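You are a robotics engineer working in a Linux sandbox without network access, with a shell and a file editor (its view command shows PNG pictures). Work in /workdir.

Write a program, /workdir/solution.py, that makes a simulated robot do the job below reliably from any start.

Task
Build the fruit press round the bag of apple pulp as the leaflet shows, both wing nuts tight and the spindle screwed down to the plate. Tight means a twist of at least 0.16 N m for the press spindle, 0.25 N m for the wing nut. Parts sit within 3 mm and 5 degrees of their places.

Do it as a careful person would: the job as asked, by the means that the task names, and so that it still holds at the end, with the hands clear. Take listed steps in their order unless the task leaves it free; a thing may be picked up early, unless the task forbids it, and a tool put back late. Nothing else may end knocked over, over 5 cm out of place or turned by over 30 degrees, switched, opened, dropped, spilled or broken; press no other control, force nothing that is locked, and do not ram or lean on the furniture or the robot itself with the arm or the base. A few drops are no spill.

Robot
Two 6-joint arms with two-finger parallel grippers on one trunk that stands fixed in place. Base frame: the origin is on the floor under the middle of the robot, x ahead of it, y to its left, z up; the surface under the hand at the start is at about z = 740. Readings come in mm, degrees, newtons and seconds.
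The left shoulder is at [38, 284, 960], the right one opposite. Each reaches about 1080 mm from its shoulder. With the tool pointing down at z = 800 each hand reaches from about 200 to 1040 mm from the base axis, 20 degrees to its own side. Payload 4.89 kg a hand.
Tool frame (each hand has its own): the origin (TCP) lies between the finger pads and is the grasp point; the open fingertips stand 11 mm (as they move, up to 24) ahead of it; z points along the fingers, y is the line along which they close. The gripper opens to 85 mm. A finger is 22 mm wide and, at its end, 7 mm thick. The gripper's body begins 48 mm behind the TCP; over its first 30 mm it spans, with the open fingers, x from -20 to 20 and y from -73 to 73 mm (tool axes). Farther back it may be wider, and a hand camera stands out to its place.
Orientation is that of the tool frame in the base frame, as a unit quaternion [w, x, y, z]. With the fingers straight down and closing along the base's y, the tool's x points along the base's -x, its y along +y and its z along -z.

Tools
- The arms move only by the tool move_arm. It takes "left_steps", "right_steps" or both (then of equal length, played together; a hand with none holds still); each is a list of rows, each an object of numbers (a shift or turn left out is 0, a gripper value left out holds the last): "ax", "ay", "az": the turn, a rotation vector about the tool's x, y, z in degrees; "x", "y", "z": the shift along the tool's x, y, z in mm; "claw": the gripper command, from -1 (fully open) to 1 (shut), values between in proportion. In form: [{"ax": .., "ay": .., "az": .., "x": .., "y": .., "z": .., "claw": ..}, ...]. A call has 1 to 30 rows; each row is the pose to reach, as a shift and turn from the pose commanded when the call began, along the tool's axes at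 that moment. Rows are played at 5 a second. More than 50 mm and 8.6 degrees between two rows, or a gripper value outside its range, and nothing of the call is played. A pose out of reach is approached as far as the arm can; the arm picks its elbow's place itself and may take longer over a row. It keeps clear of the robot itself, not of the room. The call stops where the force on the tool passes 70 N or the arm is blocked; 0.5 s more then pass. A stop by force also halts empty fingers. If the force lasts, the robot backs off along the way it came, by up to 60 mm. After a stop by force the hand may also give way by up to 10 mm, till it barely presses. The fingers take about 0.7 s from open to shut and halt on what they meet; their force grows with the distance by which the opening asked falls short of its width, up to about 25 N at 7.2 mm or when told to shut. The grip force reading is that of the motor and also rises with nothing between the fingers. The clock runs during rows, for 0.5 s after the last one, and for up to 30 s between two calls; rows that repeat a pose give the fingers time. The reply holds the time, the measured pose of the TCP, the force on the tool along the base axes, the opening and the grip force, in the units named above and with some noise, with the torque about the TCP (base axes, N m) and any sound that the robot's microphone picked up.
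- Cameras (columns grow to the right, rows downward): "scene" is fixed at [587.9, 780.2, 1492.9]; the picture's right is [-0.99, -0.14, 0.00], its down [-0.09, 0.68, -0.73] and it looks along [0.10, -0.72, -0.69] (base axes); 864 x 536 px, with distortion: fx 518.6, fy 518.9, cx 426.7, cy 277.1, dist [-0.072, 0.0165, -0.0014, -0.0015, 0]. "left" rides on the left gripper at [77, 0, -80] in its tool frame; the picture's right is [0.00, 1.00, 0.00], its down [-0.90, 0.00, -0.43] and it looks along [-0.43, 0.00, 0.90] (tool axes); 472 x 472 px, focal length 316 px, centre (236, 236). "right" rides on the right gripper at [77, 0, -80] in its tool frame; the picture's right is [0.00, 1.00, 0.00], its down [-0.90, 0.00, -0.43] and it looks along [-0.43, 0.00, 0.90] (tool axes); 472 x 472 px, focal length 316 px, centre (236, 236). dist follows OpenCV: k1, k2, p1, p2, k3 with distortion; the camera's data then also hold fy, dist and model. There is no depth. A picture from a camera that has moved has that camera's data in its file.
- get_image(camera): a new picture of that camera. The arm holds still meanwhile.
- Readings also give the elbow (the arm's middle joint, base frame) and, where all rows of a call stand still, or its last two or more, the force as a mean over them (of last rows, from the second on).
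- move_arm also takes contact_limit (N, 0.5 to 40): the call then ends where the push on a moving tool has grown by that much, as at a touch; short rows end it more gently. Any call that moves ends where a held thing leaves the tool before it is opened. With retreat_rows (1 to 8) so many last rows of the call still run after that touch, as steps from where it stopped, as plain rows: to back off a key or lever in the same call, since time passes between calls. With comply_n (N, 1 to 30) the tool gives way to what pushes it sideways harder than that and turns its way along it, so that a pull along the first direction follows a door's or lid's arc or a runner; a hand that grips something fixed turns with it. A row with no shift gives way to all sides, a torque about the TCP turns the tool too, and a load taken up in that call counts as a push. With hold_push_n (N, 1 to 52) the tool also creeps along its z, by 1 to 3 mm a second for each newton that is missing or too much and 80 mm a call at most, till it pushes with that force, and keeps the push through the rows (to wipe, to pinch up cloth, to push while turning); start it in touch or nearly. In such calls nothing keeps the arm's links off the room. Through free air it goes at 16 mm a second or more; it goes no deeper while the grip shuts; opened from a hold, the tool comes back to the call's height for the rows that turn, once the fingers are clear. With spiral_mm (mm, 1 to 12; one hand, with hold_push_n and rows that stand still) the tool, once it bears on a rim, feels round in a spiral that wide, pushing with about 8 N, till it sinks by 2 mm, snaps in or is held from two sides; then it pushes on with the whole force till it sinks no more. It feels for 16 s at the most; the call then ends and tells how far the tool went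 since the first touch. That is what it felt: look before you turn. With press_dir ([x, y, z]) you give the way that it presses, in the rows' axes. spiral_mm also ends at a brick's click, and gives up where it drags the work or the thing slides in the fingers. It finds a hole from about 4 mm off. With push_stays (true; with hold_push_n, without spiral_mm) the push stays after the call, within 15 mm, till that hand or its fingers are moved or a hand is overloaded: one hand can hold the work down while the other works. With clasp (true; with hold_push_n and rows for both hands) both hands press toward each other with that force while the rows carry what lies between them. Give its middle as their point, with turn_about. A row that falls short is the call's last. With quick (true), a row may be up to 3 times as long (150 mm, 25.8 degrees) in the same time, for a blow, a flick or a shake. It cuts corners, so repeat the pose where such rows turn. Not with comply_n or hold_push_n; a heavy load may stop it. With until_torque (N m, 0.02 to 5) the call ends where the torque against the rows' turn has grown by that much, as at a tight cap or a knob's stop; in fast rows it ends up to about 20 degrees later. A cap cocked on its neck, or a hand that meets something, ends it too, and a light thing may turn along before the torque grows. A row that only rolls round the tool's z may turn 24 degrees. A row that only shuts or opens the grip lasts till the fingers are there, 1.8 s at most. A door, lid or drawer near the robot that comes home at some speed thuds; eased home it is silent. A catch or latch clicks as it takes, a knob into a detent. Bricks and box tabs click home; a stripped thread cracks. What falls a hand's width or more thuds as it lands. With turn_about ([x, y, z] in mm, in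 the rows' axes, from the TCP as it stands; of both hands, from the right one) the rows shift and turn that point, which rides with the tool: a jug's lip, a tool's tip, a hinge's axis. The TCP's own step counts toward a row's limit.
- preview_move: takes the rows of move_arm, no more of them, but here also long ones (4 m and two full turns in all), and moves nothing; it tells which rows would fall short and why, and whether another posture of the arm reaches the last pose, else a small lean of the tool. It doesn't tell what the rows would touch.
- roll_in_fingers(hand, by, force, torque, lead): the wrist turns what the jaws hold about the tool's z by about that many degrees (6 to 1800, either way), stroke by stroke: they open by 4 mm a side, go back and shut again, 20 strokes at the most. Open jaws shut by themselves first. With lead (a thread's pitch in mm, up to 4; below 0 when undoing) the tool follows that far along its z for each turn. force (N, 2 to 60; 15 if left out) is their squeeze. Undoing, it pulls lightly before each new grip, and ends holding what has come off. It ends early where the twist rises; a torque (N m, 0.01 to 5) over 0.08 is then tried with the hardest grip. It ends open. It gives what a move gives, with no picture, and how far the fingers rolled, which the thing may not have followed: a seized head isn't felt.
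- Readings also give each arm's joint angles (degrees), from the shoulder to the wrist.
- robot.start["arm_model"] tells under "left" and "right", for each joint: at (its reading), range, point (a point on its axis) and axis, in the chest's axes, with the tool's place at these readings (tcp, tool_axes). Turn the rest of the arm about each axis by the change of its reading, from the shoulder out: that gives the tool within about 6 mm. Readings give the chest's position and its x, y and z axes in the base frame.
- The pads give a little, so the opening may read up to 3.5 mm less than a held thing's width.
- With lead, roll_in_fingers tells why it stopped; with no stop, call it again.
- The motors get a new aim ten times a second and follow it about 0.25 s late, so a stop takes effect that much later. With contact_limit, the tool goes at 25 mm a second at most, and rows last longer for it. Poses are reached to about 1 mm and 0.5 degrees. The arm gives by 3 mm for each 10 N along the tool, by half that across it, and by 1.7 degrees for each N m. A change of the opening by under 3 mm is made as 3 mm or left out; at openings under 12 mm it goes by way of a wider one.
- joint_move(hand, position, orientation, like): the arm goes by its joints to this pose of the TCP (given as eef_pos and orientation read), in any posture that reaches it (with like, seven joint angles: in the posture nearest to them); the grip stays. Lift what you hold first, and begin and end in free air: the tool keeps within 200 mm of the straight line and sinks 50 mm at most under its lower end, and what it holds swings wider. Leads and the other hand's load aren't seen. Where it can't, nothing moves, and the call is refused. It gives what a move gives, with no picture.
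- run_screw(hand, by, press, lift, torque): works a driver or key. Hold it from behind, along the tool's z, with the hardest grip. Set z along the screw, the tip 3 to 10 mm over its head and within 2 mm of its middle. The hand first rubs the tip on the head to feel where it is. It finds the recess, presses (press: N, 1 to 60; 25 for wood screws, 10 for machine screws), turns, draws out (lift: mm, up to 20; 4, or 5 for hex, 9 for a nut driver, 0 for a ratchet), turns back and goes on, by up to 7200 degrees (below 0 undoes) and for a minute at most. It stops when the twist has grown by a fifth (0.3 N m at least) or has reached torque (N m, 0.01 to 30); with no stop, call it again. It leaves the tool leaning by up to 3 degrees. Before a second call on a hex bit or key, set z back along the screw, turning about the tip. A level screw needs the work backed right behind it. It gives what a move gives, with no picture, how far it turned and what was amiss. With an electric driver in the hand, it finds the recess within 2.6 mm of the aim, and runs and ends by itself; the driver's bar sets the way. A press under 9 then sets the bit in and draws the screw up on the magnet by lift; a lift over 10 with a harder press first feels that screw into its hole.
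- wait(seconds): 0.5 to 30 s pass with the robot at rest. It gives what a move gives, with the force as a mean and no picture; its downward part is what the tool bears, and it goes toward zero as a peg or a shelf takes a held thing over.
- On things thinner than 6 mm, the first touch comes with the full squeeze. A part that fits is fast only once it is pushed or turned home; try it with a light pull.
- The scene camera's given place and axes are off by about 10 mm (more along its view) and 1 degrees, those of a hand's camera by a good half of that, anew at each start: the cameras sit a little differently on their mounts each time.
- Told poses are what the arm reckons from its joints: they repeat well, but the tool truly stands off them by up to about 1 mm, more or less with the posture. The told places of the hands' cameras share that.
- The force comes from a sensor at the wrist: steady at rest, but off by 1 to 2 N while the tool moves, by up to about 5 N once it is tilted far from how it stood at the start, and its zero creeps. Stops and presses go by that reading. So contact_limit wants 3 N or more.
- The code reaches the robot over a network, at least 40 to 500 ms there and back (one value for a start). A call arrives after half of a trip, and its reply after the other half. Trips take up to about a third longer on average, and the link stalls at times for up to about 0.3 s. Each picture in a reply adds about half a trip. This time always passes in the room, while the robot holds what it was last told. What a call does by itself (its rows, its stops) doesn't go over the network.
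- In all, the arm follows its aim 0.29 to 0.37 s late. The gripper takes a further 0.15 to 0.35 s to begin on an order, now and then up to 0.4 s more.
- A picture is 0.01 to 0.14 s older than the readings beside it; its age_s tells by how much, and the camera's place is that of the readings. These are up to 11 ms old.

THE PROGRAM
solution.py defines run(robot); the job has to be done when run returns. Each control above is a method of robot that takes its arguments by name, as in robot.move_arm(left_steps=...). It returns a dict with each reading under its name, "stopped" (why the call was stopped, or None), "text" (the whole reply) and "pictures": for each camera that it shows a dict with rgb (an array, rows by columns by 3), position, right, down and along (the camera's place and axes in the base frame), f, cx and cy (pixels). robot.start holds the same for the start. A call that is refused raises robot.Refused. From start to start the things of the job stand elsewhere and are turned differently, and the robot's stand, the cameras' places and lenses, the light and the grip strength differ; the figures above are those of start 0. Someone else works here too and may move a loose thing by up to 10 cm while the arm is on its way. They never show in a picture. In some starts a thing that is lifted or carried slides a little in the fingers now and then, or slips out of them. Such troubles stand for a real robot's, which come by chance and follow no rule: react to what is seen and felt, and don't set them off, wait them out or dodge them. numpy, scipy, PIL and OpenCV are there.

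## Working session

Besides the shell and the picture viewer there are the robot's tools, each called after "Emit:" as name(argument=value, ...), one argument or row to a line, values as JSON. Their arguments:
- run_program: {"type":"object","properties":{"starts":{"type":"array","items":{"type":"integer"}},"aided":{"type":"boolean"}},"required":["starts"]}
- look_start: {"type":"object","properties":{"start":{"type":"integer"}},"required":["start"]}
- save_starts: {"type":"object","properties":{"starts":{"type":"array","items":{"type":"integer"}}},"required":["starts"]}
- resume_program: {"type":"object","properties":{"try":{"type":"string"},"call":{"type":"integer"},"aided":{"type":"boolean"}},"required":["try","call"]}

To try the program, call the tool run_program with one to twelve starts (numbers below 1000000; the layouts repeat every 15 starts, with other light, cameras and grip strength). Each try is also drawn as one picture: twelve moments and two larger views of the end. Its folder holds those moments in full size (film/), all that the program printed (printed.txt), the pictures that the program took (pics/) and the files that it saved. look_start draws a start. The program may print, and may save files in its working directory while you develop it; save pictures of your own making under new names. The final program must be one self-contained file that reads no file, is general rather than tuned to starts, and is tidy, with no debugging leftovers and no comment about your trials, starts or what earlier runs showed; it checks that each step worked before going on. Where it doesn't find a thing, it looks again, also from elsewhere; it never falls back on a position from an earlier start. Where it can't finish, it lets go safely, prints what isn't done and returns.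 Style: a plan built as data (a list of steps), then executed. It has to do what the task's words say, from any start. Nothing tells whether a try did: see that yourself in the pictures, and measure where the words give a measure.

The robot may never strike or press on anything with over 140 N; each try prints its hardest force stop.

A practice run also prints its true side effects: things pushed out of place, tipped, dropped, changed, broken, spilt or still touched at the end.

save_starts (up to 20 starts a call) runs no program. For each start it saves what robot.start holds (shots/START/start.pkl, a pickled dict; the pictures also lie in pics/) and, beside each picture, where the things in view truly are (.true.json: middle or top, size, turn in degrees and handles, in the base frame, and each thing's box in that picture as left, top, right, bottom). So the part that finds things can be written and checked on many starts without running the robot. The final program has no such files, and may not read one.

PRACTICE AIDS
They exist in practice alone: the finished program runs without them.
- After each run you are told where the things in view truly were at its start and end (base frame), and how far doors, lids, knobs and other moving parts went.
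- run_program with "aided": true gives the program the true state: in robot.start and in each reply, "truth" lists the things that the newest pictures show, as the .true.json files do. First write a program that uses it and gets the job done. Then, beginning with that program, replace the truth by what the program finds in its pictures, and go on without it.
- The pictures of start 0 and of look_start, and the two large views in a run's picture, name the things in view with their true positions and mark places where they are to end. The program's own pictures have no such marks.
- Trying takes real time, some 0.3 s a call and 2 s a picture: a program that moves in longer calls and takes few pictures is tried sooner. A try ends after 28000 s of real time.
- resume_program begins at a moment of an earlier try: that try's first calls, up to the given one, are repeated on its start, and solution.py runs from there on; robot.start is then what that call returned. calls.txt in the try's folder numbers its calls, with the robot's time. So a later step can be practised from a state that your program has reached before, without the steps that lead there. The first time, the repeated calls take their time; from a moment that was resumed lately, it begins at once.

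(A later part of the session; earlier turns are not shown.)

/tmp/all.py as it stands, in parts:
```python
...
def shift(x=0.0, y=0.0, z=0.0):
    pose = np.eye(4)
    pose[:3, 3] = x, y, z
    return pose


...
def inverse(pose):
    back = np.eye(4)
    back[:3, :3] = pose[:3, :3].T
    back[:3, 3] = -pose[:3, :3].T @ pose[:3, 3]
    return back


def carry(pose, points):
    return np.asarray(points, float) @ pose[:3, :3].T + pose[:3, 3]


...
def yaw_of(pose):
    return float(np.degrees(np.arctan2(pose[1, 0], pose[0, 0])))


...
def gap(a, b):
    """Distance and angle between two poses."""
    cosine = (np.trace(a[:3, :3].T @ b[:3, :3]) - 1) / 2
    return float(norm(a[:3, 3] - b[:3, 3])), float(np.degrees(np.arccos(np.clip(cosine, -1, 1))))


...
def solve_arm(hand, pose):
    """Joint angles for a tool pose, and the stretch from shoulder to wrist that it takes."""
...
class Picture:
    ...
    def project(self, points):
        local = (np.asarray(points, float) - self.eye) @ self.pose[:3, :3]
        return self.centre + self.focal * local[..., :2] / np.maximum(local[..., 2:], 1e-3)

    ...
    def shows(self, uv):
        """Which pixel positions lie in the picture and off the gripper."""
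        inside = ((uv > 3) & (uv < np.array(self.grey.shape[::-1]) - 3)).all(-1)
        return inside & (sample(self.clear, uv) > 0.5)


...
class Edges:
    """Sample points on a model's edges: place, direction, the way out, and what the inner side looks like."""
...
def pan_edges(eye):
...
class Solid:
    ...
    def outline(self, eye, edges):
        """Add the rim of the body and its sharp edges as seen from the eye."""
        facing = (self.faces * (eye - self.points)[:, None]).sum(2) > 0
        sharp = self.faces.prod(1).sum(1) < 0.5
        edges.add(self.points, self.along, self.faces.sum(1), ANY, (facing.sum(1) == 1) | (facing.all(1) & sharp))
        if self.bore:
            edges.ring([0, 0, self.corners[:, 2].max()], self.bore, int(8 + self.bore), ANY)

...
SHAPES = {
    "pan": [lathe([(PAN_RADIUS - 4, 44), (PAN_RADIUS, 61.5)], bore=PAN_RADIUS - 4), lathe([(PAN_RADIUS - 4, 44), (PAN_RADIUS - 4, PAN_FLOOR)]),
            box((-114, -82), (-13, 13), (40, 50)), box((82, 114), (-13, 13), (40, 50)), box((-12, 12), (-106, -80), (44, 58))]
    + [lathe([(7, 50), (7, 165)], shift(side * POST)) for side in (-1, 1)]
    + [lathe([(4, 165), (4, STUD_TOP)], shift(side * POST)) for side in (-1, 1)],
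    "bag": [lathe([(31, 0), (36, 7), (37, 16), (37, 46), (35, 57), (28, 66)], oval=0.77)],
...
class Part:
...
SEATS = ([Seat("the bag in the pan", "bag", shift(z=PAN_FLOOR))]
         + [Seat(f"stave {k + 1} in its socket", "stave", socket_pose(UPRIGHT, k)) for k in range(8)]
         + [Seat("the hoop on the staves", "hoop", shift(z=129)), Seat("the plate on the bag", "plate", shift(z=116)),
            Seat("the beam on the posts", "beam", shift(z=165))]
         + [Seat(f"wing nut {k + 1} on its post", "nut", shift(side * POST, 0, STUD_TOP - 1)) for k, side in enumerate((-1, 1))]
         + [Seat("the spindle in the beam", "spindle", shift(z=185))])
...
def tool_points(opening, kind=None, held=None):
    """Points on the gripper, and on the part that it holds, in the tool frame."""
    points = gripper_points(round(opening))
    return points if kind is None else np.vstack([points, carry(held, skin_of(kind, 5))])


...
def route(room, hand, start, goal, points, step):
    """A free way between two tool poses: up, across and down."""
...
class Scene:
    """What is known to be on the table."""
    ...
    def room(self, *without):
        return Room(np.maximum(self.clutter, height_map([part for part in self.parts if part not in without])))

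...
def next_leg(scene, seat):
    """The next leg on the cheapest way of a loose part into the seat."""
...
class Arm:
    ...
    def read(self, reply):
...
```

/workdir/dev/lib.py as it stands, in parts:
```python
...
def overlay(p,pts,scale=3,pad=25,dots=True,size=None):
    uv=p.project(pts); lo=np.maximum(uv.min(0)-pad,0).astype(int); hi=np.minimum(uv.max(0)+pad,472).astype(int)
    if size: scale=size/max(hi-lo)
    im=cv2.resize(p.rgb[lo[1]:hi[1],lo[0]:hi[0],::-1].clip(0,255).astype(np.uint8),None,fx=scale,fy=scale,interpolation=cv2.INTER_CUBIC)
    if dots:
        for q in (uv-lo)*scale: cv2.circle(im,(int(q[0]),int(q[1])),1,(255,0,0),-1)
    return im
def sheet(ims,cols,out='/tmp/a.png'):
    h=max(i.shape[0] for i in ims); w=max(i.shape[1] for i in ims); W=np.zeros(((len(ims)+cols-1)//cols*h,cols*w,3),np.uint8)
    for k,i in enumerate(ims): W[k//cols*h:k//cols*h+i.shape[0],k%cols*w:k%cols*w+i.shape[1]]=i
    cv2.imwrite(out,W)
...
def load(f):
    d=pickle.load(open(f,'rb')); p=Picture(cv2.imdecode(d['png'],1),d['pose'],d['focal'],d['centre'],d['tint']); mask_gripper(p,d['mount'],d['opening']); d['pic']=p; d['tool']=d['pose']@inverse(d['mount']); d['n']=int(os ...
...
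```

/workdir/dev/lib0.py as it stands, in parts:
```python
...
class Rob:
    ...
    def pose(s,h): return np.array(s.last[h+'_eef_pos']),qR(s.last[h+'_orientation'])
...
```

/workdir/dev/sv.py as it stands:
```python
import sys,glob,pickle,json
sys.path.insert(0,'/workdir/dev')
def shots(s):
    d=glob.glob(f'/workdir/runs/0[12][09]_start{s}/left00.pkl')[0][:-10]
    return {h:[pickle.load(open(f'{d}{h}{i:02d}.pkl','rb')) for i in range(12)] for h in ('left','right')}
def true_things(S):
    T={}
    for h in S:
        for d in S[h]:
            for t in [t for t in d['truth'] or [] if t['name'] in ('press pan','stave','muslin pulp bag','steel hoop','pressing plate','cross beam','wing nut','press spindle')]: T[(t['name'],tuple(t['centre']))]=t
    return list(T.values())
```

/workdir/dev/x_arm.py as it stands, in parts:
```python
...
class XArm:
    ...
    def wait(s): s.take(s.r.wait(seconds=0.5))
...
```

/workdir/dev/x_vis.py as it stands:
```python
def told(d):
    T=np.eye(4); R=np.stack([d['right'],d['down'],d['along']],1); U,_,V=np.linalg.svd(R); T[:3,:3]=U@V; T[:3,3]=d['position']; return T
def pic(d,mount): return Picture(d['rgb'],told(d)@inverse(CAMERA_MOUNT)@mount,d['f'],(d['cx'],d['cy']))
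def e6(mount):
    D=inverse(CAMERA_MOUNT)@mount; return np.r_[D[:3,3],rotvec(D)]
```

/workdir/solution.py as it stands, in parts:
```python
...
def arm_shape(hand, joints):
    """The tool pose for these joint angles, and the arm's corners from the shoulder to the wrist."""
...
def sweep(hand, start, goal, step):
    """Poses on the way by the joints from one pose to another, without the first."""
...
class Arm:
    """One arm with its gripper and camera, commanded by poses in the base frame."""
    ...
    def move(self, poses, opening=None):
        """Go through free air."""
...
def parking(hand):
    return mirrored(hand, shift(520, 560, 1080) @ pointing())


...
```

```bash
cd /workdir; cat >> dev/lib.py <<'E'
def scene_of(f):
    d=pickle.load(open(f,'rb')); s=Scene(); s.pan=Part('pan',d['pan']); s.seated={SEATS[k]:Part(SEATS[k].kind,p) for k,p in d['seated'].items()}; s.loose=[Part(*p) for p in d['loose']]; s.clutter=d['clutter'].astype(np.float32); s.table=d['table']; return s,d
E
cat > /tmp/t5.py <<'E'
exec(open('/workdir/dev/lib.py').read())
s,d=scene_of('/workdir/runs/021_start0/state/0878.pkl'); print(d['name'],s.pan.pose[:3,3],yaw_of(s.pan.pose))
leg=next_leg(s,SEATS[-2]); a=shift(z=10)@leg.part.pose@leg.grasp.pose; b=shift(z=16)@leg.goal@leg.grasp.pose
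print(leg.hand,solve_arm(leg.hand,a),solve_arm(leg.hand,b))
held=inverse(leg.grasp.pose); exact=False
spin=yaw_of(leg.grasp.pose@held); print(spin)
R=route(s.room(leg.part),leg.hand,a,b,tool_points(17,'nut',held),35)
for p in R: print(p[:3,3].round(0),solve_arm(leg.hand,p)[0].round(0),round(gap(a,p)[1]))
E
OMP_NUM_THREADS=1 python /tmp/t5.py; grep -n "1597\|1602" runs/021_start0/log.txt; sed -n 1,40p runs/021_start0/printed.txt
```

```text
put wing nut 2 on its post [725.14 -17.69 741.99] -175.48714383764866
left (array([  12.82,   62.71,   47.57,  110.28,   90.  , -106.24]), np.float64(747.7251577346491)) (array([ 27.53,  32.63,  72.83, 105.46,  90.  , -87.95]), np.float64(657.7456783117071))
0.0
[855. 102. 799.] [  13.   61.   47.  108.   90. -106.] 0
[855. 102. 821.] [  13.   60.   46.  106.   90. -106.] 0
[855. 102. 844.] [  13.   59.   45.  104.   90. -106.] 0
[855. 102. 866.] [  13.   58.   43.  101.   90. -106.] 0
[855. 102. 888.] [  13.   57.   41.   99.   90. -106.] 0
[855. 102. 910.] [  13.   57.   39.   96.   90. -106.] 0
[855. 102. 933.] [  13.   56.   37.   93.   90. -106.] 0
[855. 102. 955.] [  13.   56.   34.   90.   90. -106.] 0
[855. 102. 977.] [  13.   56.   30.   86.   90. -106.] 0
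[855. 102. 977.] [  13.   56.   30.   86.   90. -106.] 0
[830.  78. 980.] [  15.   53.   36.   89.   90. -104.] 0
[808.  59. 981.] [  16.   50.   41.   91.   90. -102.] 1
[784.  41. 982.] [  18.   48.   45.   93.   90. -100.] 1
[758.  26. 983.] [ 20.  45.  50.  95.  90. -98.] 2
[732.  11. 982.] [ 22.  42.  55.  97.  90. -95.] 2
[703.  -1. 981.] [ 23.  40.  60.  99.  90. -93.] 3
[674. -12. 980.] [ 25.  37.  65. 102.  90. -91.] 3
[644. -21. 978.] [ 27.  34.  70. 104.  90. -89.] 3
[625. -26. 977.] [ 28.  32.  72. 105.  90. -88.] 5
[625. -26. 977.] [ 28.  32.  72. 105.  90. -88.] 5
[625. -26. 972.] [ 28.  33.  73. 105.  90. -88.] 5
288:  1602    #168 hand nut share 0.74 d [-0.7, -0.0, 0.8] a [0.2, 1.0, -0.6] ERR [0.6, -0.1, -1.9] y-0 tilt 1.0/0
Trouble at 'put stave 6 in its socket': the stave does not go into its seat
Trouble at 'tighten wing nut 1 on its post': the right arm did not get where it was sent
Trouble at 'tighten wing nut 1 on its post': the right arm did not get where it was sent
Trouble at 'tighten wing nut 1 on its post': the fingers have lost the nut
Trouble at 'put wing nut 2 on its post': the left arm did not get where it was sent
Trouble at 'put wing nut 2 on its post': the left arm did not get where it was sent
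Trouble at 'put wing nut 2 on its post': the left arm did not get where it was sent
Trouble at 'put wing nut 2 on its post': the left arm did not get where it was sent
Not done: put wing nut 2 on its post; tighten wing nut 2 on its post; put the spindle in the beam; tighten the spindle in the beam
```

```bash
cd /workdir; cat dev/build.py; cat > /tmp/mini.py <<'E'

def run(robot):
    arm = Arm(robot, 'left'); r = Arm(robot, 'right')
    r.move(sweep('right', r.aim, parking('right'), 40))
    j = np.array([13., 56., 30., 86., 90., -106.]); a = arm_shape('left', j)[0]; a[2,3] = 1000
    arm.move(sweep('left', arm.aim, a, 40))
    b = arm_shape('left', [27.53, 32.63, 72.83, 105.46, 90., -87.95])[0]; b[2,3] = 1000
    try: arm.move(sweep('left', arm.aim, b, 35) + [b, shift(z=-28) @ b])
    except Trouble as e: print(e)
    print(arm.pose[:3,3], b[:3,3], gap(arm.pose, shift(z=-28) @ b), arm.stopped)
    print(robot.wait(seconds=0.5)['text'])
E
python dev/build.py >/dev/null; python - <<'E'
s=open('/workdir/solution.py').read()
open('/workdir/solution.py','w').write(s+open('/tmp/mini.py').read())
E
```

```text
import glob,sys,re,json
dev=len(sys.argv)<2 or sys.argv[1]!='final'
src=''.join(open(f).read() for f in sorted(glob.glob('/workdir/dev/p[0-9]_*.py')))
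out=[]
for l in src.split('\n'):
    if l.endswith('#dev:replace'):
        if dev: out[-1]=l
    elif dev or not l.endswith('#dev'): out.append(l)
src='\n'.join(out)
if dev: src+=open('/workdir/dev/devhook.py').read()
open('/workdir/solution.py','w').write(src); compile(src,'s','exec'); print('built',len(src.split('\n')),'lines','dev' if dev else 'FINAL')
```

Emit:
run_program(
  starts=[0],
  aided=true,
)

```text
start 0: the program ran to its end; ended at 12 s after 4 calls; force stops 0; side effects: none; picture: runs/022_start0/film.png
truly, at the start (base frame, mm): press pan middle [783.0, 2.0, 834.0], turned -178.0 degrees; stave middle [831.0, 481.0, 786.0], turned 10.0 degrees; stave middle [647.0, 142.0, 786.0], turned -74.0 degrees; stave middle [641.0, 382.0, 786.0], turned 175.0 degrees; stave middle [751.0, 185.0, 786.0], turned -105.0 degrees; stave middle [635.0, 237.0, 786.0], turned 90.0 degrees; stave middle [709.0, 173.0, 786.0], turned 84.0 degrees; stave middle [694.0, 128.0, 786.0], turned 7.0 degrees; stave middle [915.0, 207.0, 786.0], turned 39.0 degrees; muslin pulp bag middle [807.0, -190.0, 778.0], turned 6.0 degrees; steel hoop middle [879.0, 360.0, 748.0], turned -180.0 degrees; pressing plate middle [1007.0, -170.0, 762.0], turned -87.0 degrees; cross beam middle [673.0, -303.0, 751.0], turned 106.0 degrees; wing nut middle [920.0, -219.0, 750.0], turned -73.0 degrees; wing nut middle [942.0, -5.0, 750.0], turned 121.0 degrees; press spindle middle [921.0, -323.0, 794.0], turned -105.0 degrees
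truly, at the end (base frame, mm): press pan middle [783.0, 2.0, 834.0], turned -178.0 degrees; stave middle [831.0, 481.0, 786.0], turned 10.0 degrees; stave middle [647.0, 142.0, 786.0], turned -74.0 degrees; stave middle [641.0, 382.0, 786.0], turned 175.0 degrees; stave middle [751.0, 185.0, 786.0], turned -105.0 degrees; stave middle [635.0, 237.0, 786.0], turned 90.0 degrees; stave middle [709.0, 173.0, 786.0], turned 84.0 degrees; stave middle [694.0, 128.0, 786.0], turned 7.0 degrees; stave middle [915.0, 207.0, 786.0], turned 39.0 degrees; muslin pulp bag middle [807.0, -190.0, 778.0], turned 6.0 degrees; steel hoop middle [879.0, 360.0, 748.0], turned -180.0 degrees; pressing plate middle [1007.0, -170.0, 762.0], turned -87.0 degrees; cross beam middle [673.0, -303.0, 751.0], turned 106.0 degrees; wing nut middle [920.0, -219.0, 750.0], turned -73.0 degrees; wing nut middle [942.0, -5.0, 750.0], turned 121.0 degrees; press spindle middle [921.0, -323.0, 794.0], turned -105.0 degrees
[624.7 -25.6 972. ] [ 624.99243189  -25.60293204 1000.        ] (0.292446584684412, 0.11454376992691745) None
t: 11.6
left_eef_pos: [624.8, -25.6, 972.0]
left_orientation: [0.001, 0.846, 0.534, 0.0]
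left_force: [-0.1, -0.3, -0.3]
left_mean force: [0.19, -0.21, -0.28]
left_wrist_torque: [0.04, -0.03, 0.0]
left_opening: 85.2
left_grasp_force: 0.1
left_joint angles: [27.5, 32.5, 0.0, 73.0, 105.6, 89.9, -88.0]
left_elbow: [259.0, 307.9, 1317.9]
right_eef_pos: [520.6, -559.8, 1079.6]
right_orientation: [0.0, 0.0, 1.0, 0.0]
right_force: [-0.5, -0.1, 0.3]
right_mean force: [-0.55, -0.01, 0.21]
right_wrist_torque: [0.01, -0.05, 0.0]
right_opening: 85.2
right_grasp_force: 0.0
right_joint angles: [-33.0, -3.3, 0.0, 102.5, 99.2, 90.1, -33.1]
right_elbow: [43.1, -401.0, 1384.0]
chest position: [0.1, -0.0, 960.0]
chest axes: [[1.0, 0.0, 0.0], [0.0, 1.0, 0.0], [0.0, 0.0, 1.0]]
```

```bash
cd /workdir; cat > /tmp/t6.py <<'E'
exec(open('/workdir/dev/lib.py').read())
ims=[]
def post_model(eye):
    e=Edges()
    for s in SHAPES['pan'][-4:]: s.outline(eye,e)
    return e
for f in ['021_start14/looks/025_press','021_start14/looks/028_press','021_start1/looks/026_press','021_start9/looks/028_press','021_start9/looks/074_press','021_start1/looks/075_press']:
    d=load(f'/workdir/runs/{f}.pkl'); k,P=d['parts'][d['group'][0]]; P=d['change']@P; p=d['pic']
    pts=carry(P,np.vstack([post_model(carry(inverse(P),p.eye)).points,pan_edges(carry(inverse(P),p.eye)).points])); uv=p.project(pts); pts=pts[p.shows(uv)]
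    ims.append(overlay(p,pts,size=520,pad=20))
sheet(ims,3)
E
OMP_NUM_THREADS=1 python /tmp/t6.py
```

```text
(no output)
```

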